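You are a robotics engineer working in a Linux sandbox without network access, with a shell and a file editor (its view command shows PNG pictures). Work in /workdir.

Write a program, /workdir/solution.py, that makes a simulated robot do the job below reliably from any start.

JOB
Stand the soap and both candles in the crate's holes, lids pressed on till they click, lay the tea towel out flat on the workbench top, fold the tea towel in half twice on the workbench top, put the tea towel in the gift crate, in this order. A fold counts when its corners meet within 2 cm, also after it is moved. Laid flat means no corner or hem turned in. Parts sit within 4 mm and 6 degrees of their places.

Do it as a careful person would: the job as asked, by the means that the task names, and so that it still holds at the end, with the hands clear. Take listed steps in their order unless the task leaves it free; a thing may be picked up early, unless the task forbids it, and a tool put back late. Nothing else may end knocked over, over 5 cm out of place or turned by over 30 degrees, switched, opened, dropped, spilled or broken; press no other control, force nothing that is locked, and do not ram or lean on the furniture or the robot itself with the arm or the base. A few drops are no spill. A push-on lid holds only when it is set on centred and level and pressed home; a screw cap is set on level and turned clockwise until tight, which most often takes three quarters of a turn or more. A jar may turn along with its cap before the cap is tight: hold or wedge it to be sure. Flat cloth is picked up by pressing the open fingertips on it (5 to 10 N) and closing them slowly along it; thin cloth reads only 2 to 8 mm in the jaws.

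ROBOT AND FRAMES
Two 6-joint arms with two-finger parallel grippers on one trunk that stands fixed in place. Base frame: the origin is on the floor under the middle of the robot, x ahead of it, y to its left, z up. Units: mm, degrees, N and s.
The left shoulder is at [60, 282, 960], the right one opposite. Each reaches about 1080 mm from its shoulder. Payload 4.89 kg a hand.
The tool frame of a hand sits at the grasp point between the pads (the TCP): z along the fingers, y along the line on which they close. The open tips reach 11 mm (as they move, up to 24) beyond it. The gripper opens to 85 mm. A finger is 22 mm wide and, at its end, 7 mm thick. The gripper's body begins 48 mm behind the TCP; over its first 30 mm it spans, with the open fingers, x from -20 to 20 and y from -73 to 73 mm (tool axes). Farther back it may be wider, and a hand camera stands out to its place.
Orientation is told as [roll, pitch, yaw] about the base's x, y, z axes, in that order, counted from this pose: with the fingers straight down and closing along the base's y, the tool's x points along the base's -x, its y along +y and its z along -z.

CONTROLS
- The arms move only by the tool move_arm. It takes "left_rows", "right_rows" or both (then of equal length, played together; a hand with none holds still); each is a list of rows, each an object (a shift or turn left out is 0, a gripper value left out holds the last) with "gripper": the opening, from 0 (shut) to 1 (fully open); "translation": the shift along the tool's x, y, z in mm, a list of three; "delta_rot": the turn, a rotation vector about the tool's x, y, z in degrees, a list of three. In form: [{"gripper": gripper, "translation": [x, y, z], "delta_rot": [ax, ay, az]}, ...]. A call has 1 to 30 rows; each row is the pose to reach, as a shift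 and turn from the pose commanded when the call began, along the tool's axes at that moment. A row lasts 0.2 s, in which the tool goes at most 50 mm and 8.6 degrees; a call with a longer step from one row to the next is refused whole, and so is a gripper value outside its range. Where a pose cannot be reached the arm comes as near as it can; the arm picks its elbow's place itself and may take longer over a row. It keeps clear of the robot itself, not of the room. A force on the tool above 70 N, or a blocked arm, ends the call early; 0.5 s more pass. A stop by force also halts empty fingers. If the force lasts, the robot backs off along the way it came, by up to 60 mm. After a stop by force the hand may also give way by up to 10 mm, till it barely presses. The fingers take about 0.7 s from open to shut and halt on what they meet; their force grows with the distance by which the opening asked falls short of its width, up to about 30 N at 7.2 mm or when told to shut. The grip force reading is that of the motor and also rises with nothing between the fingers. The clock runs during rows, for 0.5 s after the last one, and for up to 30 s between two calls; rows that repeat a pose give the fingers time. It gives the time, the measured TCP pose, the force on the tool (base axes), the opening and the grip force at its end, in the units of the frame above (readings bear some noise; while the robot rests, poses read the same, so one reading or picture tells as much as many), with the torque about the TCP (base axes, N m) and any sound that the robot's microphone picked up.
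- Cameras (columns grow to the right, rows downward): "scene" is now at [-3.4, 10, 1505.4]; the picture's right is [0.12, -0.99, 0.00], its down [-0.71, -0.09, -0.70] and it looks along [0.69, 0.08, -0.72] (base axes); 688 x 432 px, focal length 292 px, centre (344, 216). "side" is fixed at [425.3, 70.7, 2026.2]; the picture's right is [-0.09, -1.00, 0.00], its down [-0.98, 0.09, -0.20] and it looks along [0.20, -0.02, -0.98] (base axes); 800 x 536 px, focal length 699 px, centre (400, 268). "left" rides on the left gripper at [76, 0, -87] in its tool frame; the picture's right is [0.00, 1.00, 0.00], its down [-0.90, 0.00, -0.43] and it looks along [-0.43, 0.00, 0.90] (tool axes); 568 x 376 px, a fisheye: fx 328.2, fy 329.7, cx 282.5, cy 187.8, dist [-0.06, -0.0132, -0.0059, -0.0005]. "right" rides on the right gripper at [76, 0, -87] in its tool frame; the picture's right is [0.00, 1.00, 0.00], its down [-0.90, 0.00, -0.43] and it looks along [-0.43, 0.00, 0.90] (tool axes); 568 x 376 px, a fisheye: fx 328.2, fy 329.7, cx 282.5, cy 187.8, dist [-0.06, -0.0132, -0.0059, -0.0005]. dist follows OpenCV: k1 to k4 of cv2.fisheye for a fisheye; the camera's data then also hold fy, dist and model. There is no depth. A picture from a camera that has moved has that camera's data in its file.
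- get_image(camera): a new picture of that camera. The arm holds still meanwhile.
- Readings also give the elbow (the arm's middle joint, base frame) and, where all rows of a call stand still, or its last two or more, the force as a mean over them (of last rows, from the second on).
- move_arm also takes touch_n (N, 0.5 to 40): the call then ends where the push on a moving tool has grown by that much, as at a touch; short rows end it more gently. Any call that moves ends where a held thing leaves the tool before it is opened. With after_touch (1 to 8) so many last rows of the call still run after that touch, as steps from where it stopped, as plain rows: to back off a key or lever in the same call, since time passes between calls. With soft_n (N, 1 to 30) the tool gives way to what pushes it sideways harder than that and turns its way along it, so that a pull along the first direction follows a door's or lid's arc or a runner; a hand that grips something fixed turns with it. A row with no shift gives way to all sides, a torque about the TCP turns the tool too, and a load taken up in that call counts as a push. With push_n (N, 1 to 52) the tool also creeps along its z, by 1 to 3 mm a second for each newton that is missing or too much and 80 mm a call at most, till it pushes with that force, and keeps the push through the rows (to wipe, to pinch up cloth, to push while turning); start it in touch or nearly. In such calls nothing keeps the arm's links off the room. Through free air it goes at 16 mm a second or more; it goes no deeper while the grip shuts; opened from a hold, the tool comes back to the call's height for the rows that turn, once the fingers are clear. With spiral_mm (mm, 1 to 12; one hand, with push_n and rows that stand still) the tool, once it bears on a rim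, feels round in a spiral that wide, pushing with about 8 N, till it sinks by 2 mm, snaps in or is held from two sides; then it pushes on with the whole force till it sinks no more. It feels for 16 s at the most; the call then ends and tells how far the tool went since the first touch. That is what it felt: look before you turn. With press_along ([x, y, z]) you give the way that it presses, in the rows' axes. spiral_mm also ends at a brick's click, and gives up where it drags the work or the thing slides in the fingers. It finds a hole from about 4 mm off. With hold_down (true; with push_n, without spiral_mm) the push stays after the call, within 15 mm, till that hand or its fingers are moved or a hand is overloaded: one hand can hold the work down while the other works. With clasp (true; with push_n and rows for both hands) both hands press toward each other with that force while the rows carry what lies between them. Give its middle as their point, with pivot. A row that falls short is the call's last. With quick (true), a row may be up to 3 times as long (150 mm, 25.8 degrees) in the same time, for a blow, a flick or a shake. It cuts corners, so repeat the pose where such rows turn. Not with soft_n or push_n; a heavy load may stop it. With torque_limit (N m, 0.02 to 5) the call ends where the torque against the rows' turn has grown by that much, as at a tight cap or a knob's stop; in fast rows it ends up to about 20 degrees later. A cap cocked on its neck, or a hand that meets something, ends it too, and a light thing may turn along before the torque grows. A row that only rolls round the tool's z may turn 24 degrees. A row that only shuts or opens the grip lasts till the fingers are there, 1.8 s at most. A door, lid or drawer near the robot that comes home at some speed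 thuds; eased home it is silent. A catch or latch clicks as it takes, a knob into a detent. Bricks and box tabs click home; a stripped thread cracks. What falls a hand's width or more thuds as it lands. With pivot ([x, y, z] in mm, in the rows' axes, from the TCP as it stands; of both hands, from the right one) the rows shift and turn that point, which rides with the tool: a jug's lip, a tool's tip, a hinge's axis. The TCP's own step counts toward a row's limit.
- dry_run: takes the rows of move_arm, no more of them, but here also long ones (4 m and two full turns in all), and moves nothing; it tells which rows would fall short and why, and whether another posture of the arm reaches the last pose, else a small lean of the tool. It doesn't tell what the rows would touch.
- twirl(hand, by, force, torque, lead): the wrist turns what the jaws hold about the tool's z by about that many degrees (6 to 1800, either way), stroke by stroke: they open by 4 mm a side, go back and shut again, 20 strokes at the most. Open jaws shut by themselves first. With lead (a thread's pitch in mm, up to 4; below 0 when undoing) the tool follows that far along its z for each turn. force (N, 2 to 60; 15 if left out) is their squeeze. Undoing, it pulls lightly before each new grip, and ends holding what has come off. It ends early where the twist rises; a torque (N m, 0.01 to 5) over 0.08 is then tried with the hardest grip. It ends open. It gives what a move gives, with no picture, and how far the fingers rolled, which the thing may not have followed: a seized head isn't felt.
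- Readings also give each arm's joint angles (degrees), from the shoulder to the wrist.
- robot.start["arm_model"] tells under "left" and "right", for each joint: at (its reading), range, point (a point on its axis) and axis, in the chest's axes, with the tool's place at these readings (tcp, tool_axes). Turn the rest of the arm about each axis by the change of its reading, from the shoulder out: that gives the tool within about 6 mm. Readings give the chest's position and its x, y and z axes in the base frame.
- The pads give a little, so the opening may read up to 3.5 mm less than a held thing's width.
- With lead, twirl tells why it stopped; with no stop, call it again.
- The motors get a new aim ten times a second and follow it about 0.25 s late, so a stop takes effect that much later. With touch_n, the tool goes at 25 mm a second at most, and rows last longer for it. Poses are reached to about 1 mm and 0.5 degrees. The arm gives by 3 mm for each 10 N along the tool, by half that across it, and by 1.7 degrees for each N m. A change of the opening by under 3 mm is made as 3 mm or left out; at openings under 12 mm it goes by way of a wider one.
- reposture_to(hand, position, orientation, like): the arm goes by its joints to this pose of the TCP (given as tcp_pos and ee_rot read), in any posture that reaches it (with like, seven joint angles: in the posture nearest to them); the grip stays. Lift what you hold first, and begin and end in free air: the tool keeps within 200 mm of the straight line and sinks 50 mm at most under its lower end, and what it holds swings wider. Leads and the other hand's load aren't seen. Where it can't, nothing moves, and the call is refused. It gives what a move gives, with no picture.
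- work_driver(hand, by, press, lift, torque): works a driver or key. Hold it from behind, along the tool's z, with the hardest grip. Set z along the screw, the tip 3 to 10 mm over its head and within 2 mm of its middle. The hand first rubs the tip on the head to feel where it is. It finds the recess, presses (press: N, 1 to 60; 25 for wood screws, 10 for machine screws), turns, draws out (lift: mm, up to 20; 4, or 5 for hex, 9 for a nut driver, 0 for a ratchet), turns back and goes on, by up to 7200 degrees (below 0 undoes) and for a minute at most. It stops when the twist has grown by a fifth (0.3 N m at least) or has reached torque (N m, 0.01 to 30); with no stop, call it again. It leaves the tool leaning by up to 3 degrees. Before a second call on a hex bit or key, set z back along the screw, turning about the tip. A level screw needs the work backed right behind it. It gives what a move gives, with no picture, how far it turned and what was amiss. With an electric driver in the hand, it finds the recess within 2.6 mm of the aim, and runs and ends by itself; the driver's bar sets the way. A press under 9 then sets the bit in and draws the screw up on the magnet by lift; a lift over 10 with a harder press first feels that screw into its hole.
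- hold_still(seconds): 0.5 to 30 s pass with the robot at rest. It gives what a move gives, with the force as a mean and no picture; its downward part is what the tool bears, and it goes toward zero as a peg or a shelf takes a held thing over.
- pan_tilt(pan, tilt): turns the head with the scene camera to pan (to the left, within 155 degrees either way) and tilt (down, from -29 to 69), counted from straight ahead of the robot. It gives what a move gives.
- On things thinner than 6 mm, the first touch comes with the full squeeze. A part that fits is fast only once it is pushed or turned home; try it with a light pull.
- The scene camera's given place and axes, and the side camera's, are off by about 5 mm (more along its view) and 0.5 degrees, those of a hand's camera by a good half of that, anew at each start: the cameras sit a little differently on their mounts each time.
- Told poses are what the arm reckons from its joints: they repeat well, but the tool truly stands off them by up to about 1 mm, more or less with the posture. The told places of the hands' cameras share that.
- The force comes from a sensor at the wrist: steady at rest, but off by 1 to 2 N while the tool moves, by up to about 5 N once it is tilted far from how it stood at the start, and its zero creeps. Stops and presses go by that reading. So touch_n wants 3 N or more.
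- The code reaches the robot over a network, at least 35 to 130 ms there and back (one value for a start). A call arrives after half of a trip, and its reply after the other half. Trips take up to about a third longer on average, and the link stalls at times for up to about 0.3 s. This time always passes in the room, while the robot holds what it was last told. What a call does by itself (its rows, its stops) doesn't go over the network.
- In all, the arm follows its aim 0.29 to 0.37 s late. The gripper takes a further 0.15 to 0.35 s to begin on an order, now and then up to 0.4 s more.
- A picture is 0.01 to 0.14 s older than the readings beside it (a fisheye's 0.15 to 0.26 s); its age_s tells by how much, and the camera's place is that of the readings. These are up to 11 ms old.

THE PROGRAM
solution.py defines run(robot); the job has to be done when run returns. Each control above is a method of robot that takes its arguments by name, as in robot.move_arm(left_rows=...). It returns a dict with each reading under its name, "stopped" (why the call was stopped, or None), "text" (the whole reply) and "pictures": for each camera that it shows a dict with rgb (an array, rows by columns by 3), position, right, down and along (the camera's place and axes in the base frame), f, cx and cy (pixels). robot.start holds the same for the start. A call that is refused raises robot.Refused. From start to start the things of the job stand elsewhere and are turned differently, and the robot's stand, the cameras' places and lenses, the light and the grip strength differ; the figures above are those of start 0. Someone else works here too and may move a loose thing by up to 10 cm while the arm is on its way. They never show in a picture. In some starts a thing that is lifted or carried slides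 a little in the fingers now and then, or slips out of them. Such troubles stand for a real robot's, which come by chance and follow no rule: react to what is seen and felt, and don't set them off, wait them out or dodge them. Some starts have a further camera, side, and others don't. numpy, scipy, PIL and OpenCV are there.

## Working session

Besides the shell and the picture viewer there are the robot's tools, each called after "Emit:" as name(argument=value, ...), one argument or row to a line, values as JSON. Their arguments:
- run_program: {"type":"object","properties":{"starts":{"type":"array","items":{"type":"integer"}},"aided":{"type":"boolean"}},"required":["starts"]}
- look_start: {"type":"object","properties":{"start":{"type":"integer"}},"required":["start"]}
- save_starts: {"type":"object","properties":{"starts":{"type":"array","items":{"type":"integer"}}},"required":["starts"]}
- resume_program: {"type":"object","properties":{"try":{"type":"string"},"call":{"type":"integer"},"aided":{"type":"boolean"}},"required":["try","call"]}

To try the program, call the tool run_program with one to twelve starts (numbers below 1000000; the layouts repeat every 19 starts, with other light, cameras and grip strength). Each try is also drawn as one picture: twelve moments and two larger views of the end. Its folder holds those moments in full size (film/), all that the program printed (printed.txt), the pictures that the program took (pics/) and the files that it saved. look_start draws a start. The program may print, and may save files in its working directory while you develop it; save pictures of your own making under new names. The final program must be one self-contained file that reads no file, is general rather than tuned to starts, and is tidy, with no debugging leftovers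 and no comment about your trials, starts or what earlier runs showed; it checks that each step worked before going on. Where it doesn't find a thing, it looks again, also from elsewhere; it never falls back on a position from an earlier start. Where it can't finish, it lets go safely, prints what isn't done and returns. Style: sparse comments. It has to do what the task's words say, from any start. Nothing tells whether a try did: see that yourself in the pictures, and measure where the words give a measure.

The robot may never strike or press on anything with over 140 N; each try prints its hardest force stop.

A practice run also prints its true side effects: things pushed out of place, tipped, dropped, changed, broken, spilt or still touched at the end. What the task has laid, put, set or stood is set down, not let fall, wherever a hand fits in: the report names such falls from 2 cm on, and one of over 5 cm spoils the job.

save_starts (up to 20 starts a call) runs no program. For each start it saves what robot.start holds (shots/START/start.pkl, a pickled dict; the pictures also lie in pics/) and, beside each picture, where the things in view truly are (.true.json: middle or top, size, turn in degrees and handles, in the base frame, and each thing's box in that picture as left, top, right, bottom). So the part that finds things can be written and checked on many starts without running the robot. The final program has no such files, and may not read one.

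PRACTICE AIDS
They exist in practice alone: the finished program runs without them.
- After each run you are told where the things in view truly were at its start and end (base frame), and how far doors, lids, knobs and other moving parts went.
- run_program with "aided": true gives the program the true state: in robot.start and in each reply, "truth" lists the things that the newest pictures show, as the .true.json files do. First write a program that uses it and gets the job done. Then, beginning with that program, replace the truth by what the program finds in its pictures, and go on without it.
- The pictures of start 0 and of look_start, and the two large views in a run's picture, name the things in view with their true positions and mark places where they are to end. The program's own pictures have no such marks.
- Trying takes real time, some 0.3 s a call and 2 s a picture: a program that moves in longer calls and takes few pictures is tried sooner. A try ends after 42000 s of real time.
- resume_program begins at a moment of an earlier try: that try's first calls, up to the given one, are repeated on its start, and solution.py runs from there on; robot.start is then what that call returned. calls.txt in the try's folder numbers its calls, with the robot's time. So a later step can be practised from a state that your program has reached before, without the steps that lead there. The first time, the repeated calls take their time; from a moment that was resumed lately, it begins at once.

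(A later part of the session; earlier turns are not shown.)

```bash
cd /workdir && cat src/g_towel.py src/h_fold.py
```

```text
# ---------------------------------------------------------------- handling the towel

PINCH = 55.0
INSET = 38.0


class Hold:
    """A pinch on the cloth: the hand's turn from the corner's inward way, and its lean as it pinched."""

    def __init__(self, corner, turn, pitch):
        self.corner, self.turn, self.pitch = corner, turn, pitch


class ClothHands:
    """Pinches up the towel, carries it and sets it down."""

    def __init__(self, arms, packer):
        self.arms, self.packer, self.bench = arms, packer, arms.bench
        self.held = {}

    def left_end(self):
        return min(self.packer.crate.rim()[0][:, 1].min(), self.bench.right + 700)

    def cloth_in(self, shot):
        if shot is None:
            return None
        rim = self.packer.crate.box((0, 0), (160, 160), 0).rim(40)[0]
        shot.hide([at(xy, z) for xy in rim for z in (BENCH_TOP, Crate.RIM + 5)])
        for part in self.packer.packed():
            shot.hide(part.hull())
        cloth = Cloth(shot, self.bench)
        return cloth if cloth.found else None

    def see(self, hand, xy, away, yaw=0.0, spread=45):
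        return self.cloth_in(self.arms.look(hand, at(xy, self.bench.top), away, yaw, spread, gap=0.0))

    def check_holds(self):
        if any(self.arms.gap(hand) < 1.0 for hand in self.held):
            raise Trouble("the towel slipped out")

    def pinch_pose(self, hand, corner, turns, inset=INSET, beside=None):
        """The most upright pose that pinches a corner, with both fingertips on the bench."""
        xy, inward = corner.tip + inset * corner.inward, bearing(corner.inward)
        options = sorted((abs(wrap(turn, 180)) + 0.25 * abs(wrap(turn - wrap(turn, 180))) + 0.7 * abs(pitch), turn, pitch)
                         for turn in turns for pitch in (0, 10, -10, 20, -20, 30, -30, 40, -40))
        r = np.array([tool(inward + turn, pitch) for _, turn, pitch in options])
        p = np.array([tips_on(at(xy, self.bench.top + 3), each, PINCH) for each in r])
        other = (beside or {}).get(OTHER[hand], self.arms.pose(OTHER[hand]))
        room = np.minimum(*(self.arms.room(hand, p + lift * UP, r, other) for lift in (-6, 60)))
        for k in np.flatnonzero(room > 12)[:6]:
            if self.arms.route({hand: (p[k] + 60 * UP, r[k])}) is not None:
                return p[k], r[k], Hold(corner, *options[k][1:])
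        return None

    def close_on(self, poses):
        """From right above: sets the open fingertips on the cloth and draws them together."""
        arms = self.arms
        arms.move({hand: (p + 6 * UP, r) for hand, (p, r, _) in poses.items()}, step=15)
        arms.fingers({hand: [PINCH] * 4 + list(np.linspace(PINCH, 0, 9)[1:]) for hand in poses}, push_n=7)
        LOG("pinched", {hand: arms.gap(hand) for hand in poses})
        self.held.update({hand: hold for hand, (_, _, hold) in poses.items()})
        self.check_holds()

    def take(self, hand, corner, widest=45):
        """Pinches up a corner, after a closer look at it; tells whether there is room for that."""
        arms = self.arms
        turns = [turn + flip for turn in range(-widest, widest + 1, 15) for flip in (0, 180)]
        for _ in range(3):
            pose = self.pinch_pose(hand, corner, turns)
            if pose is None:
                LOG("no pose", corner.tip - [self.bench.front, self.bench.right], corner.inward)
                return False
            p, r, hold = pose
            arms.travel({hand: (p + 60 * UP, r, PINCH)}, settle=3)
            cloth = self.cloth_in(arms.shot(hand))
            if cloth is None:
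                raise Trouble("the towel is not where it was")
            near = [c for c in cloth.corners if c.true and dist(c.tip, corner.tip) < 25 and c.inward @ corner.inward > 0.5]
            LOG("take", hand, corner.tip - [self.bench.front, self.bench.right], corner.true, hold.turn, hold.pitch, [(c.tip - corner.tip).round().tolist() for c in near])
            if not near:
                if np.linalg.norm(cloth.outline[cloth.real] - corner.tip, axis=1).min(initial=99) > 30:
                    raise Trouble("the towel is not where it was")
                break
            exact = dist(near[0].tip, corner.tip) < 4 and near[0].inward @ corner.inward > 0.97
            corner = hold.corner = near[0]
            if exact:
                break
        self.close_on({hand: pose})
        return True

    def touch_poses(self, strokes):
        """For each hand the most upright turn in which its shut fingers can wipe from one point to another."""
        options = sorted((abs(pitch) + abs(roll) + 0.05 * abs(yaw), yaw, pitch, roll) for yaw in range(-90, 91, 30)
                         for pitch in (0, 10, 20, 30) for roll in (0, -15, 15, -30, 30))
        r = np.array([tool(0, pitch, roll) @ turned(UP, -yaw) for _, yaw, pitch, roll in options])
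        paths = {hand: np.array([[tips_on(at(xy, self.bench.top + z), each, 0.0) for each in r]
                                 for xy, z in ((start, 50), (start, 0), (end, 0), (end, 50))])
                 for hand, (start, end) in strokes.items()}
        fitting = {hand: np.flatnonzero(np.min([self.arms.room(hand, p, r) for p in path], axis=0) > 10)[:25]
                   for hand, path in paths.items()}
        for picks in sorted(itertools.product(*fitting.values()), key=sum):
            steps = [{hand: (paths[hand][i, k], r[k], 0.0) for hand, k in zip(strokes, picks)} for i in range(4)]
            if min(map(self.arms.clearance, steps)) > 10:
                return steps
        raise Trouble("there is no room to smooth the towel")

    def wipe(self, strokes, force=5.0):
        """Sets the fingertips on the cloth and draws it along."""
        arms = self.arms
        above, start, end, _ = self.touch_poses(strokes)
        arms.travel(above, settle=2)
        arms.move({hand: (p + 5 * UP, r) for hand, (p, r, _) in start.items()}, step=15)
        arms.fingers({hand: [0.0] * 5 for hand in strokes}, push_n=force)
        LOG("pressed", [(arms.pos(h) - start[h][0]).round(1).tolist() for h in strokes], [arms.force(h).round().tolist() for h in strokes])
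        rows = arms.plan([{hand: (arms.pos(hand) + end[hand][0] - start[hand][0], arms.rot(hand)) for hand in strokes}], 6)
        arms.play(rows + rows[-1:] * 2, push_n=force)
        LOG("wiped", [(arms.pos(h) - end[h][0]).round(1).tolist() for h in strokes], [arms.force(h).round().tolist() for h in strokes])
        arms.move({hand: (arms.pos(hand) + 45 * UP, arms.rot(hand)) for hand in strokes}, step=15)

    def grip(self, hand):
        return self.arms.pos(hand) + GRIP * self.arms.rot(hand)[:, 2]

    def holding(self, hand, point, inward, dip):
        """The pose that has the pinch at a point, with the held corner's cloth leading inward and dipping."""
        r = turned(at(normal(heading(inward)), 0), dip) @ tool(inward + self.held[hand].turn)
        return np.asarray(point, float) - GRIP * r[:, 2], r

    def carry(self, waypoints, step=25.0, free_end=True, settle=0):
        arms = self.arms
        rows = arms.bend(arms.plan(waypoints, step, 7.0), free_end)
        if rows is None:
            raise Trouble("there is no room to carry the towel")
        rows = arms.plan(rows, 1.5 * step, 8.0)
        stopped = arms.play(rows + rows[-1:] * settle)
        if stopped:
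            raise Trouble(stopped)
        self.check_holds()

    def both(self, x, y, height, span, skew=0.0, dip=10):
        """Both pinches in a line, the right one at y."""
        return {hand: self.holding(hand, [x, y + span * (hand == "left"), self.bench.top + height],
                                   -SIDE[hand] * (90 - skew), dip) for hand in HANDS}

    def shake(self, times):
        poses = {hand: self.arms.pose(hand) for hand in self.held}
        rows = [{hand: (p + lift * UP, r) for hand, (p, r) in poses.items()} for lift in [40, -40] * times + [0] * 5]
        if self.arms.is_clear(rows, 8.0):
            self.arms.play(rows, quick=True)
        self.check_holds()

    def put_down(self, *hands):
        """Lowers what the hands hold onto the bench, well away from its front edge, and lets go."""
        arms, bench = self.arms, self.bench
        for hand in hands:
            if arms.gap(hand) < 1.0 and hand in self.held:
                self.let_go(hand)
        hands = [hand for hand in hands if hand in self.held]
        if not hands:
            return
        grips = {hand: self.grip(hand) for hand in hands}
        if max(grip[2] for grip in grips.values()) > bench.top + 30:
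            spots = {hand: [np.clip(grip[0], bench.front + 220, bench.front + 300),
                            np.clip(grip[1], bench.right + 100, self.left_end() - 50)] for hand, grip in grips.items()}
            self.carry([{hand: (at(spots[hand], z) - GRIP * r[:, 2], r) for hand in hands
                         for z, r in [(grips[hand][2], arms.rot(hand)) if high else
                                      (bench.top + 20, stood_up(arms.rot(hand)))]} for high in (True, False)])
        self.let_go(*hands)

    def let_go(self, *hands):
        self.arms.fingers({hand: [15.0, 30.0, 45.0, 45.0] for hand in hands})
        for hand in hands:
            self.held.pop(hand, None)
            self.arms.rise(hand, 80, 20)


class Spreader(ClothHands):
    """Lays the towel out flat, to the right of the crate."""

    def survey(self):
        self.packer.park("left")
        return self.see("right", [self.bench.front + 165, self.left_end() - 320], 520, spread=15)

    def take_any(self, cloth, attempt):
        """Gets the right hand on a true corner, or else on some end; draws the heap out if it lies too near the side."""
        corners = sorted((c for c in cloth.corners if c.true), key=lambda c: c.tip[0])
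        if attempt % 3 < 2 and corners and self.take("right", corners[attempt % 3 % len(corners)], 90):
            return True
        rim = cloth.outline[cloth.real][::30]
        spots = [cloth.rim_at(tip) for tip in rim[np.argsort(-rim @ heading(90 + 25 * (attempt % 3)))][:8]]
        if cloth.middle[1] > self.bench.right + 200:
            return any(self.take("right", spot, 90) for spot in spots)
        for hand, spot in ((hand, spot) for hand in ("right", "left") for spot in spots):
            self.packer.park(OTHER[hand])
            if self.take(hand, spot, 90):
                r = self.arms.rot(hand)
                self.carry([{hand: (at(xy, self.bench.top + z) - GRIP * r[:, 2], r)} for xy, z in (
                    (self.grip(hand), 25), ([self.bench.front + 220, self.bench.right + 430], 25))], 20)
                self.let_go(hand)
                break
        return False

    def hang(self):
        """Hangs the towel from the right hand; gives how far it hangs down."""
        arms, bench = self.arms, self.bench
        arms.rise("right", 50, 20)
        top = np.array([bench.front + 175, bench.right + 330, bench.top + 570])
        half = at((self.grip("right") + top) / 2, bench.top + 240)
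        self.carry([{"right": self.holding("right", point, 90, 40)} for point in (half, top)], 30)
        self.shake(3)
        for yaw, pitch in ((-88, 52), (-80, 52), (-88, 40), (-75, 40)):
            r = tool(yaw, pitch)
            p = at(top[:2] - 370 * heading(yaw), bench.top + 270) - r @ CAMERA_AT
            if arms.clearance({"left": (p, r)}) > 15 and arms.route({"left": (p, r)}) is not None:
                arms.travel({"left": (p, r, FULL_GAP)}, settle=4)
                end = hanging_end(arms.shot("left"), bench, top)
                TW(arms, "hang")
                LOG("end", None if end is None else end - [bench.front, bench.right, bench.top])
                self.packer.park("left")
                self.check_holds()
                if end is not None:
                    return top[2] - end[2]
        raise Trouble("the hanging towel was not seen")

    def trail(self, length):
        """Drags the hanging towel's lowest corner over the bench, so that it comes to lie open."""
        bench = self.bench
        x, y = bench.front + 175, self.left_end() - 80
        self.carry([{"right": self.holding("right", [x, y, bench.top + length + 40], 90, 40)}], 20, settle=5)
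        self.carry([{"right": self.holding("right", [x, to, bench.top + length - down], 90, 40)}
                    for to, down in ((y - 60, 20), (y - 150, 80), (y - 260, 110), (bench.right + 140, 115))], 22)
        TW(self.arms, "trail")
        return np.array([x, bench.right + 330])

    def take_diagonal(self):
        """From any hold of the right hand to a hand on each of two opposite corners."""
        for _ in range(3):
            length = self.hang()
            end = self.trail(length)
            hand = "left" if length > 455 else "right"
            if hand == "right":
                self.put_down("right")
            cloth = self.see(hand, end, 360)
            if cloth is None or not self.take(hand, cloth.end_toward(heading(90)), 60):
                raise Trouble("the towel's end was not found")
            if hand == "left":
                return
        raise Trouble("no corner of the towel was caught")

    def stretch(self):
        """Lifts both held corners and draws them apart till the cloth stays taut; gives the span."""
        arms, bench = self.arms, self.bench
        span = np.clip(dist(*map(self.grip, HANDS)), 370, 410) - 20
        for hand in HANDS:
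            if arms.pos(hand)[2] < bench.top + 60:
                arms.rise(hand, 40, 20)
        self.carry([self.both(bench.front + 170, bench.right + 200, 350, span)], settle=2)
        way, last = unit(self.grip("left") - self.grip("right")), 0.0
        for _ in range(4):
            p, r = arms.pose("left")
            taut = arms.move({"left": (p + (585 - dist(*map(self.grip, HANDS))) * way, r)}, step=4, touch_n=5)
            span = dist(*map(self.grip, HANDS))
            LOG("span", span, bool(taut), [arms.force(hand).round().tolist() for hand in HANDS], [arms.gap(h) for h in HANDS])
            if not taut:
                raise Trouble("the towel slipped out")
            arms.move({"left": (arms.pos("left") - 16 * way, r)})
            self.shake(2)
            if span < last + 8 or span > 520:
                break
            last = span
        return span

    def change_corner(self, span):
        """Lays the doubled towel down, and moves one hand on to the corner of its upper half."""
        front, y = self.bench.front, self.left_end() - 20 - span
        self.carry([self.both(front + x, y + aside, height, span - 18)
                    for x, aside, height in ((50, 60, 320), (60, 40, 240), (160, 0, 150), (300, 0, 60))], 22)
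        TW(self.arms, "laid")
        known = [(hold.corner, hand) for hand, hold in self.held.items() if hold.corner.true]
        hand = "left" if known and normal(known[0][0].inward) @ known[0][0].edge > 0 else "right"
        LOG("known", [(h, bool(normal(c.inward) @ c.edge > 0)) for c, h in known])
        self.put_down(hand)
        apex = np.array([front + 110, y + span / 2 + SIDE[hand] * 105])
        cloth = self.see(hand, apex + [20, 0], 330)
        corners = [c for c in (cloth.corners if cloth else []) if dist(c.tip, apex) < 100 and c.inward[0] > 0.3]
        LOG("apex", hand, [((c.tip - apex).round().tolist(), c.true) for c in corners])
        if not corners or not self.take(hand, min(corners, key=lambda c: dist(c.tip, apex) - 60 * c.true)):
            raise Trouble("the towel's corner was not found")

    def lay(self, span):
        """Draws the hanging towel toward the robot and down onto the bench."""
        arms, front, y = self.arms, self.bench.front, self.left_end() - 50 - span
        self.carry([self.both(front + 335, y, 315, span - 14)], 15, settle=5)
        TW(arms, "before")
        self.carry([self.both(front + x, y, height, span - 11, skew, dip) for x, height, skew, dip in (
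            (325, 275, 10, 10), (200, 165, 30, 10), (100, 60, 45, 10), (55, 20, 45, 0), (42, 9, 45, 0))], 18)
        TW(arms, "down")
        arms.fingers({hand: [0.0] * 3 + list(np.linspace(0, PINCH, 7)[1:]) for hand in HANDS}, push_n=3)
        self.held.clear()
        for hand in HANDS:
            arms.rise(hand, 70, 20)
        TW(arms, "flat")

    def attempt(self, cloth, attempt):
        if not self.take_any(cloth, attempt):
            return False
        self.take_diagonal()
        span = self.stretch()
        TW(self.arms, "diag")
        if span > 485:
            self.change_corner(span)
            span = self.stretch()
        LOG("HELD", {h: (v.turn, v.pitch) for h, v in self.held.items()}, span)
        if not 400 < span < 490:
            raise Trouble("the hands are not on a long edge")
        self.lay(span)
        return True
class Line:
    """A line across the cloth, its ends named by the hands that take them; the cloth trails to its side."""

    def __init__(self, right, left, side=1):
        self.ends = {"right": np.asarray(right, float), "left": np.asarray(left, float)}
        self.middle, self.length = (self.ends["right"] + self.ends["left"]) / 2, dist(right, left)
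        self.way, self.side = unit(self.ends["left"] - self.ends["right"]), side
        self.body, self.yaw = -side * normal(self.way), bearing(self.way)

    def moved(self, middle, yaw):
        half = self.length / 2 * heading(yaw)
        return Line(np.asarray(middle) - half, np.asarray(middle) + half, self.side)


class Folder(ClothHands):
    """Takes the towel at both ends of a line, with each pinch closing across that line."""

    ASIDE = 20.0
    DIPS = sorted(({"left": a, "right": b} for a in range(-30, 31, 10) for b in range(-30, 31, 10)),
                  key=lambda dips: sum(dip ** 2 for dip in dips.values()))

    def on_line(self, line, depth, z, dips, gap=0.0, tilt=0.0):
        """The poses with the fingertips that far toward the cloth's side, and tilted to point at it."""
        poses = {}
        for hand in HANDS:
            inward = -SIDE[hand] * line.way
            r = (turned(at(normal(line.body), 0), -tilt) @ turned(at(normal(inward), 0), dips[hand])
                 @ tool(bearing(inward) + self.turns[hand]))
            xy = line.ends[hand] + self.ASIDE * inward + depth * line.body
            poses[hand] = tips_on(at(xy, self.bench.top + z), r, gap), r
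        return poses

    def fits(self, line, places, dips, gap=0.0, tilt=0.0):
        return all(self.arms.clearance(self.on_line(line, depth, z, dips, gap, tilt)) > 10 for depth, z in places)

    def take_line(self, line, goal, width, depth, shift, tilt=0.0):
        arms = self.arms
        for dips, turns in itertools.product(self.DIPS, itertools.product((0, 180), repeat=2)):
            self.turns = dict(zip(HANDS, turns))
            low, end = self.on_line(line, depth, 0, dips, width, tilt), self.on_line(goal, 0, 0, dips)
            if (self.fits(line, [(depth, -2), (depth, 60), (depth + shift, -2)], dips, width)
                    and all(abs(arms.swing_and_spin(hand, *low[hand], *end[hand])[1]) < 150 for hand in HANDS)
                    and any(self.fits(goal, [(20, 10)], other) for other in self.DIPS)):
                break
        else:
            raise Trouble("there is no room to take the towel")
        LOG("line", self.turns, dips)
        self.dips = dips
        arms.travel({hand: (p + 60 * UP, r, width) for hand, (p, r) in low.items()}, settle=2)
        arms.move({hand: (p + 16 * UP, r) for hand, (p, r) in low.items()}, step=15)
        for hand in HANDS:
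            arms.press(hand, 10, 5)
            p, r = arms.pose(hand)
            rows = [{hand: (p + k * shift * at(line.body, 0), r, (1 - k) * width)} for k in np.arange(1, 13) / 12]
            arms.play(rows + rows[-1:] * 2, push_n=10, press_along=(r.T @ -UP).tolist())
            TW(arms, "pinch", "right")
        self.held = dict.fromkeys(HANDS)
        LOG("pinched", {hand: arms.gap(hand) for hand in HANDS}, [(arms.pos(h) - low[h][0]).round().tolist() for h in HANDS])
        self.check_holds()

    def lay_down(self, line, goal, free, stored, floor=0.0, drag=45.0, clear=25.0):
        """Lifts the held cloth till it hangs free, and trails it down till its crease lies on the goal."""
        for tilt, dips in itertools.product((35, 25, 15, 0), sorted(
                self.DIPS, key=lambda d: sum((d[hand] - self.dips[hand]) ** 2 for hand in HANDS))[:13]):
            if self.fits(goal, [(stored, floor + 8), (stored - 25, floor + 40)], dips, 0.0, tilt):
                break
        else:
            raise Trouble("there is no room to set the towel down")
        LOG("tilt", tilt, dips)
        run = free + drag
        start = goal.middle + (stored + run) * goal.body
        self.carry([self.on_line(line, k * stored, z, self.dips) for k, z in ((0, 30), (0, free + clear))]
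                   + [self.on_line(line.moved(line.middle + k * (start - line.middle), line.yaw + k * wrap(goal.yaw - line.yaw)),
                                   0, free + clear, dips) for k in (1 / 3, 2 / 3, 1)], 18, settle=8)
        TW(self.arms, "hung")
        LOG([self.arms.gap(hand) for hand in HANDS])
        self.carry([self.on_line(goal, stored + ahead, floor + z, dips, 0.0, k * tilt) for ahead, z, k in (
            (run - 12, free - 5, 0), (0.7 * run, 0.78 * free, 0.3), (0.3 * run, 0.4 * free, 0.7),
            (0.08 * run, 0.14 * free + 8, 1), (0, 10, 1))], 14, free_end=False, settle=2)
        TW(self.arms, "down")
        arms = self.arms
        arms.fingers({hand: [14.0, 26.0, 26.0] for hand in HANDS})
        self.held = {}
        self.carry([{hand: (arms.pos(hand) + at(-out * goal.body, up), arms.rot(hand)) for hand in HANDS}
                    for out, up in ((30, 16), (40, 70))], 8)
        TW(self.arms, "laid")

    def fold(self, line, goal, length, width):
        self.take_line(line, goal, width, 0.0, 0.0)
        self.lay_down(line, goal, (length - width) / 2, width / 2)
```

View /workdir/viz/m.png

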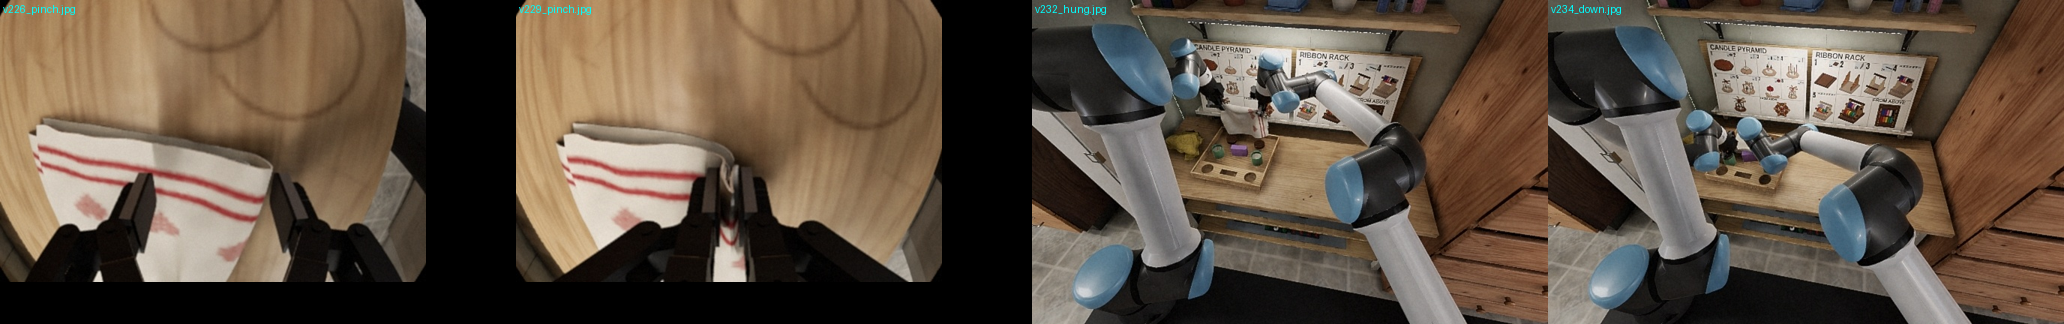

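View /workdir/runs/030_start14/film.png

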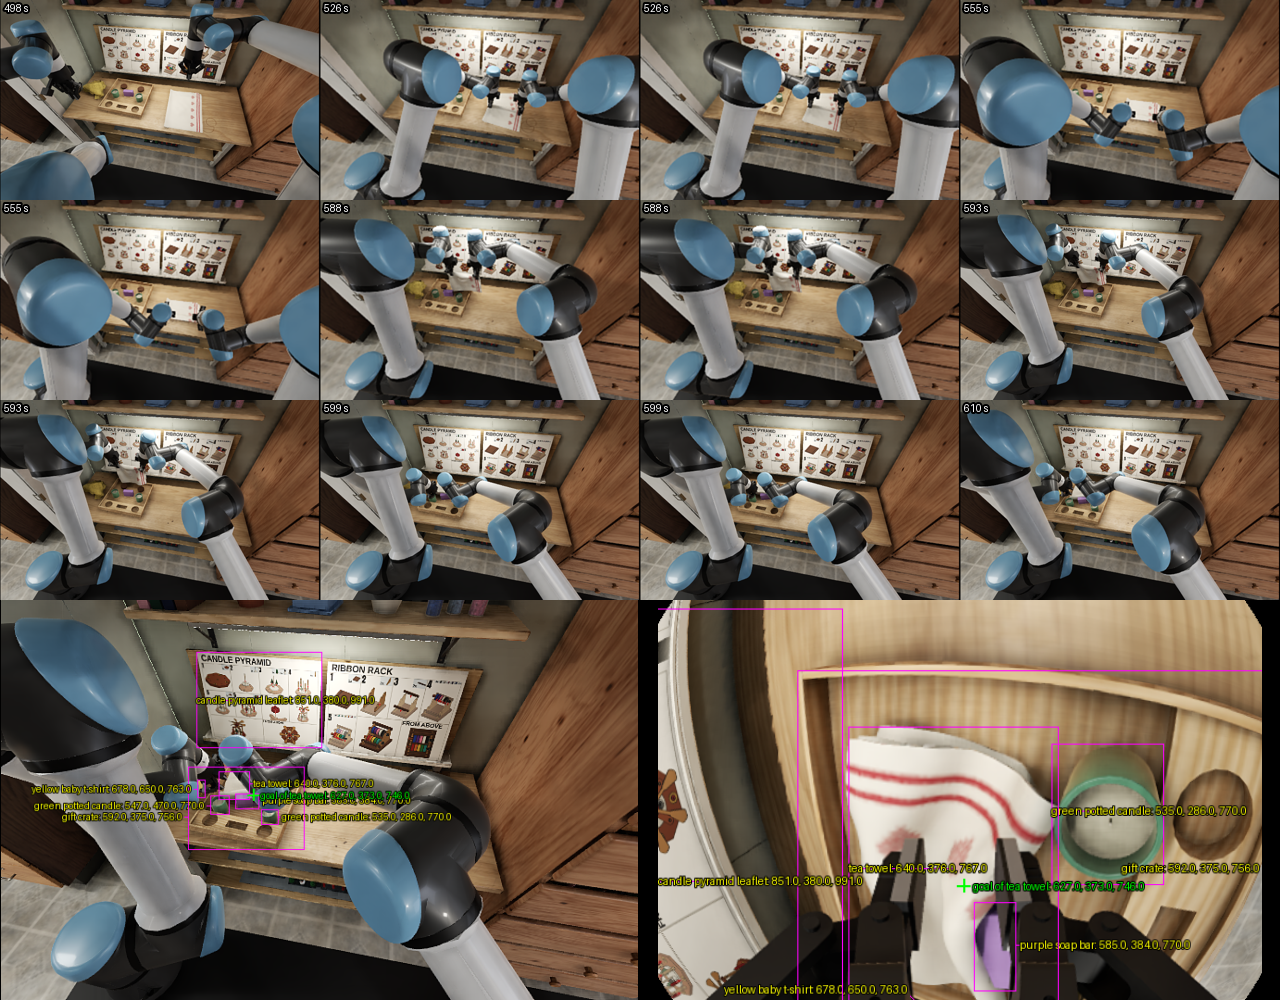

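```bash
cd /workdir && cat src/c_camera.py src/f_cloth.py
```

```text
# ---------------------------------------------------------------- pictures

class Shot:
    """A picture with its camera, and what of the robot stands in its way."""

    def __init__(self, data, poses=None, gaps=None, hand=None, mount=None):
        self.rgb = np.ascontiguousarray(data["rgb"][..., :3])
        self.origin = np.array(data["position"], float)
        self.axes = np.column_stack([unit(data[k]) for k in ("right", "down", "along")])
        self.focal = np.array([data["f"], data.get("fy", data["f"])], float)
        self.centre = np.array([data["cx"], data["cy"]], float)
        self.lens = np.array(data["dist"], float) if data.get("model") == "fisheye" else None
        self.poses, self.gaps, self.hand = poses or {}, gaps or {}, hand
        self.told = self.origin, self.axes
        self._clear = self._layers = None
        if mount is not None:
            self.remount(mount)

    def remount(self, mount):
        """Corrects the camera's place by a shift (mm) and a turn (degrees) in its own axes."""
        origin, axes = self.told
        self.origin = origin + axes @ mount[:3]
        self.axes = axes @ Rotation.from_rotvec(mount[3:], degrees=True).as_matrix()

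    def bent(self, angle):
        a2 = angle ** 2
        return 1 + a2 * (self.lens[0] + a2 * (self.lens[1] + a2 * (self.lens[2] + a2 * self.lens[3])))

    def pixels(self, points):
        d = (np.asarray(points, float) - self.origin) @ self.axes
        if self.lens is None:
            scale = 1 / np.maximum(d[..., 2], 1e-3)
        else:
            off = np.hypot(d[..., 0], d[..., 1]) + 1e-9
            angle = np.arctan2(off, d[..., 2])
            held = np.minimum(angle, 1.25)
            scale = (held * self.bent(held) + angle - held) / off
        return self.centre + self.focal * d[..., :2] * scale[..., None]

    def rays(self, pixels):
        q = (np.asarray(pixels, float) - self.centre) / self.focal
        if self.lens is None:
            d = np.concatenate([q, np.ones_like(q[..., :1])], -1)
        else:
            off = np.linalg.norm(q, axis=-1, keepdims=True) + 1e-9
            angle = off
            for _ in range(8):
                angle = np.minimum(off / self.bent(angle), 1.3)
            d = np.concatenate([q / off * np.sin(angle), np.cos(angle)], -1)
        return d / np.linalg.norm(d, axis=-1, keepdims=True) @ self.axes.T

    def on_level(self, pixels, z):
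        d = self.rays(pixels)
        return self.origin + d * ((z - self.origin[2]) / np.minimum(d[..., 2:], -1e-6))

    def layers(self):
        """Brightness, and how far each pixel leans from the wood's colour to that of each kind of part."""
        if self._layers is None:
            r, g, b = np.moveaxis(np.log(cv2.GaussianBlur(self.rgb.astype(np.float32), (0, 0), 0.7) + 8), -1, 0)
            wood = self.clear() & (g > np.median(g)) & (g - b > np.percentile(g - b, 50))
            red, yellow = (v - np.median(v[wood]) for v in (r - g, g - b))
            off_wood = red - yellow * np.where(yellow > 0, 0.85, 0.55)
            lit = g > np.median(g[wood]) - 2.0
            self._layers = {"light": (r + g) / 2,
                            "candle": np.clip(-off_wood / 0.17, 0, 1) * (lit & (yellow < 0.3)),
                            "soap": np.clip(-yellow / 0.5, 0, 1) * lit,
                            "lid": np.clip(off_wood / 0.12, 0, 1) * (lit & ~grown(yellow < -0.33, 3))}
        return self._layers

    def hide(self, points):
        outline = cv2.convexHull(np.clip(self.pixels(points), -4000, 4000).astype(np.int32))
        self._clear = self.clear() & (cv2.fillConvexPoly(np.zeros(self.rgb.shape[:2], np.uint8), outline, 1) == 0)

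    def clear(self):
        """Mask of the pixels that the robot does not hide."""
        if self._clear is not None:
            return self._clear
        h, w = self.rgb.shape[:2]
        hidden = np.zeros((h, w), np.uint8)
        for hand, (p, r) in self.poses.items():
            if hand == self.hand:
                continue
            balls = np.column_stack(arm_posture(hand, p, r)[:2])
            reach = self.gaps[hand] / 2 + 5
            tips = [[*(p + s * reach * r[:, 1] + t * r[:, 2]), 14] for s in (-1, 1) for t in (-35, -20, -5, 10)]
            for *c, radius in np.vstack([balls, tips]):
                away = c - self.origin
                if away @ self.axes[:, 2] < 0.2 * np.linalg.norm(away):
                    continue
                u = unit(np.cross(away, [0.6, 0.0, 0.8]))
                t = np.linspace(0, 2 * np.pi, 16)[:, None]
                ring = c + 1.12 * radius * (np.cos(t) * u + np.sin(t) * np.cross(unit(away), u))
                cv2.fillConvexPoly(hidden, np.clip(self.pixels(ring), -4000, 4000).astype(np.int32), 1)
        if self.hand:
            p, r = self.poses[self.hand]
            gap = self.gaps[self.hand]
            grid = np.dstack(np.meshgrid(np.arange(w), np.arange(h)))
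            d, o = self.rays(grid) @ r, (self.origin - p) @ r
            for x in (13.0, 0.0, -13.0):
                t = (x - o[0]) / np.minimum(d[..., 0], -1e-6)
                y, back = abs(o[1] + t * d[..., 1]), tip_reach(gap) + 4 - (o[2] + t * d[..., 2])
                outer = gap / 2 + 12 + np.clip(back - 28, 0, 22) * 0.9
                hidden[(back > 0) & (y < outer) & ((y > gap / 2 - 3.5) | (back > 62))] = 1
            hidden[d @ r.T @ self.axes[:, 2] < 0.52] = 1
        self._clear = hidden == 0
        return self._clear


class TopView:
    """A picture redrawn from straight above on the level z; rows run along x, columns along y."""

    def __init__(self, shot, low, high, z, step=1.0):
        self.shot, self.low, self.z, self.step = shot, np.array(low, float), z, step
        self.x, self.y = np.meshgrid(np.arange(low[0], high[0], step), np.arange(low[1], high[1], step),
                                     indexing="ij")
        uv = shot.pixels(np.dstack([self.x, self.y, np.full_like(self.x, z)])).astype(np.float32)
        self.rgb = cv2.remap(shot.rgb, uv, None, cv2.INTER_CUBIC).astype(np.float32)
        self.seen = cv2.remap(shot.clear().astype(np.uint8) * 255, uv, None, cv2.INTER_LINEAR) > 250

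    def place(self, cells):
        return self.low + self.step * np.asarray(cells, float)

    def sample(self, layer, xy):
        cells = (np.asarray(xy, float) - self.low) / self.step
        return ndimage.map_coordinates(np.asarray(layer, np.float32), np.moveaxis(cells, -1, 0), order=1)

    def logs(self, blur):
        return np.log(cv2.GaussianBlur(self.rgb, (0, 0), blur / self.step).clip(0) + 6)


def disc(radius):
    return cv2.getStructuringElement(cv2.MORPH_ELLIPSE, (2 * radius + 1, 2 * radius + 1))


def opened(mask, radius):
    return cv2.morphologyEx(mask.astype(np.uint8), cv2.MORPH_OPEN, disc(radius)) > 0


def closed(mask, radius):
    return cv2.morphologyEx(mask.astype(np.uint8), cv2.MORPH_CLOSE, disc(radius)) > 0


def grown(mask, radius):
    return cv2.dilate(mask.astype(np.uint8), disc(radius)) > 0


def local_mean(values, where, sigma):
    """Mean of the values at the nearest places that count."""
    size = values.shape[::-1]
    small = [cv2.resize(a.astype(np.float32), None, fx=0.25, fy=0.25, interpolation=cv2.INTER_AREA)
             for a in (values * where, where)]
    total, weight = (cv2.GaussianBlur(a, (0, 0), sigma / 4) + 0.01 * cv2.GaussianBlur(a, (0, 0), sigma)
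                     + 1e-5 * a.mean() for a in small)
    return cv2.resize(total / np.maximum(weight, 1e-12), size)


def fit_line(points):
    middle = points.mean(0)
    return middle, np.linalg.svd(points - middle, full_matrices=False)[2][0]


def crossing(p, d, q, e):
    return p + d * (normal(e) @ (q - p)) / (normal(e) @ d)


# ---------------------------------------------------------------- seeing the towel

TOWEL_LONG, TOWEL_SHORT = 500.0, 300.0
STRIPES = (17.5, 31.5)


class Corner:
    """A point of the outline; at a true corner, hem and edge lead along the short and the long side."""

    def __init__(self, tip, inward, hem=None, edge=None, runs=(0.0, 0.0)):
        self.tip, self.inward, self.hem, self.edge = tip, inward, hem, edge
        self.hem_run, self.edge_run = runs
        self.true = hem is not None


class Cloth:
    """The towel as one picture shows it on the bench."""

    def __init__(self, shot, bench, z=None, in_crate=False):
        z = bench.top + 1 if z is None else z
        view = self.view = TopView(shot, (bench.front - 30, bench.right - 20), (bench.back, bench.left - 180), z)
        o = shot.origin
        past_ledge = view.x + np.minimum(o[0] - view.x, 0) * 85 / (o[2] - z)
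        past_ledge = np.maximum(past_ledge, view.x + (o[0] - view.x) * 115 / (o[2] - z))
        self.seen = (view.seen & (view.x > bench.front + 5) & (view.y > bench.right + 4)
                     & (past_ledge < bench.ledge - 3) & (view.x < bench.back - 35))
        logs = view.logs(0.9)
        r, g, b = np.moveaxis(logs, -1, 0)
        self.light = logs.mean(2)
        self.mask = self.segment(g - b, r - g)
        self.found = self.mask is not None
        self.outline, self.corners = np.zeros((0, 2)), []
        if not self.found:
            return
        self.red = (r - g) - np.median((r - g)[self.mask])
        self.area = float(self.mask.sum())
        self.points = view.place(np.argwhere(self.mask)[::7])
        self.middle = self.points.mean(0)
        contour = max(cv2.findContours(self.mask.astype(np.uint8), cv2.RETR_EXTERNAL, cv2.CHAIN_APPROX_NONE)[0],
                      key=len)[:, 0, ::-1]
        self.trace(view.place(contour))
        self.corners = self.find_corners()

    def segment(self, yellow, red):
        """The towel, print and all, is less yellow than the wood."""
        if self.seen.sum() < 3000:
            return None
        lit = self.seen & (self.light > np.median(self.light[self.seen]) - 0.75)
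        tinted = (red < np.percentile(red[lit], 2) - 0.06) | (yellow < -0.14)
        lit &= ~tinted
        smooth = cv2.medianBlur(yellow, 5)
        bright = lit & (self.light > np.median(self.light[lit]) - 0.15)
        wood = np.percentile(smooth[bright], 90)
        pale = opened(bright & (smooth < wood - 0.17), 3)
        if not pale.any():
            return None
        white = np.percentile(smooth[pale], 8)
        sure_wood = lit & ~grown(smooth < white + 0.33 * (wood - white), 5)
        mask = smooth < white + 0.25 * (wood - white)
        for _ in range(2):
            core = opened(mask & lit, 3)
            if not core.any():
                return None
            level = 0.5 * (local_mean(yellow, core, 20) + local_mean(yellow, sure_wood, 14))
            mask = lit & (yellow < level)
            sure_wood = lit & ~grown(opened(mask, 2), 4)
        printed = self.seen & (red > np.median(red[core]) + 0.3) & (yellow < level)
        labels, count = ndimage.label(opened(closed(mask | printed, 2), 1))
        if not count:
            return None
        index = np.arange(1, count + 1)
        worth = ndimage.sum(core, labels, index) + 20 * ndimage.sum(printed, labels, index)
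        mask = ndimage.binary_fill_holes(labels == index[np.argmax(worth)])
        return mask if mask.sum() > 1500 else None

    def trace(self, contour):
        """Keeps the outline with a point every millimetre, and which of it is really seen."""
        smooth = ndimage.gaussian_filter1d(contour, 1.0, axis=0, mode="wrap")
        loop = np.vstack([smooth, smooth[:1]])
        run = np.concatenate([[0], np.cumsum(np.linalg.norm(np.diff(loop, axis=0), axis=1))])
        self.outline = np.column_stack([np.interp(np.arange(0, run[-1], 1.0), run, loop[:, k]) for k in (0, 1)])
        self.real = self.view.sample(grown(~self.seen, 2), self.outline) < 0.5

    def covers(self, xy):
        return self.view.sample(self.mask, xy) > 0.5

    def along(self, i, first, last):
        return (i + np.arange(first, last, 1 if last > first else -1)) % len(self.outline)

    def straight_run(self, i, way):
        """How far the outline goes on from its point i without a kink or bend."""
        path = self.outline[self.along(i, way * 6, way * min(640, len(self.outline) // 2))]
        if len(path) < 40:
            return 0.0
        steps = path[24:] - path[:-24]
        course = np.unwrap(np.arctan2(steps[:, 1], steps[:, 0]))
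        kink = np.concatenate([np.zeros(min(16, len(course))), abs(course[16:] - course[:-16])])
        bad = (abs(course - np.median(course[:40])) > 0.5) | (kink > 0.33)
        return dist(self.outline[i], path[(np.argmax(bad) if bad.any() else len(course) - 1) + 16])

    def stripe_score(self, tip, hem, edge):
        across = normal(hem) * np.sign(normal(hem) @ edge)
        offsets = np.arange(0, 46.0)
        skew = edge / max(edge @ across, 0.5)
        grid = tip + offsets[:, None, None] * skew + np.arange(5, 26.0, 2)[None, :, None] * hem
        profile = self.view.sample(np.where(self.mask, self.red, 0), grid).mean(1)
        best = 0.0
        for shift in np.arange(-4, 4.1, 1.0):
            for scale in (0.85, 1.0, 1.12):
                first, second, between, rim = np.interp(
                    shift + scale * np.array([*STRIPES, np.mean(STRIPES), 8.0]), offsets, profile)
                best = max(best, min(first, second) - max(between, rim))
        return best

    def find_corners(self):
        p = self.outline
        if len(p) < 150:
            return []
        a, b = np.roll(p, 20, 0) - p, np.roll(p, -20, 0) - p
        angle = np.degrees(abs(np.arctan2(a[:, 0] * b[:, 1] - a[:, 1] * b[:, 0], (a * b).sum(1))))
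        angle[~self.covers(p + 0.3 * (a + b))] = 180
        corners = []
        for i in np.flatnonzero((angle < 125) & (angle == ndimage.minimum_filter1d(angle, 41, mode="wrap"))):
            if not self.real[self.along(i, -26, 26)].all():
                continue
            sides = []
            for way in (1, -1):
                run = self.straight_run(i, way)
                middle, d = fit_line(p[self.along(i, way * 6, way * int(np.clip(run - 15, 28, 60)))])
                sides.append((middle, d * np.sign(d @ (middle - p[i])), run))
            (m1, d1, run1), (m2, d2, run2) = sides
            corner = Corner(p[i], unit(d1 + d2))
            if abs(d1 @ d2) < 0.45 and dist(crossing(m1, d1, m2, d2), p[i]) < 8:
                tip = crossing(m1, d1, m2, d2)
                one, two = self.stripe_score(tip, d1, d2), self.stripe_score(tip, d2, d1)
                if max(one, two) > 0.08:
                    corner = (Corner(tip, unit(d1 + d2), d1, d2, (run1, run2)) if one > two
                              else Corner(tip, unit(d1 + d2), d2, d1, (run2, run1)))
            corners.append(corner)
        return corners

    def end_toward(self, way):
        """The corner, or else the point of the outline, that lies farthest in a direction."""
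        tip = self.outline[np.argmax(np.where(self.real, self.outline @ way, -1e9))]
        return next((c for c in self.corners if c.true and dist(c.tip, tip) < 15), self.rim_at(tip))

    def rim_at(self, tip):
        return Corner(tip, unit(self.points[np.linalg.norm(self.points - tip, axis=1) < 55].mean(0) - tip))


def hanging_end(shot, bench, grip):
    """The lowest point of the towel that hangs from a grip, seen against the wardrobe and the bench."""
    x, z = np.meshgrid(grip[0] + np.arange(-140, 140, 2.0), np.arange(bench.top + 6, grip[2] - 150, 2.0))
    points = np.dstack([x, np.full_like(x, grip[1]), z])
    uv = shot.pixels(points).astype(np.float32)
    ray = points - shot.origin
    reach = np.minimum((bench.right - 25 - grip[1]) / ray[..., 1], (bench.top - z) / np.minimum(ray[..., 2], -1e-6))
    behind = x + reach * ray[..., 0]
    seen = ((cv2.remap(shot.clear().astype(np.uint8), uv, None, cv2.INTER_NEAREST) > 0)
            & (behind > bench.front) & (behind < bench.ledge))
    _, g, b = np.moveaxis(np.log(cv2.blur(cv2.remap(shot.rgb, uv, None, cv2.INTER_LINEAR), (3, 3)) + 6.0), -1, 0)
    if seen.sum() < 3000:
        return None
    white, wood = np.percentile((g - b)[seen], [1.5, 70])
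    labels, count = ndimage.label(opened(seen & (g - b < white + 0.45 * (wood - white)), 1))
    if not count or wood - white < 0.12:
        return None
    towel = points[labels == 1 + np.argmax(np.bincount(labels.ravel())[1:])]
    return towel[np.argmin(towel[:, 2])]
```

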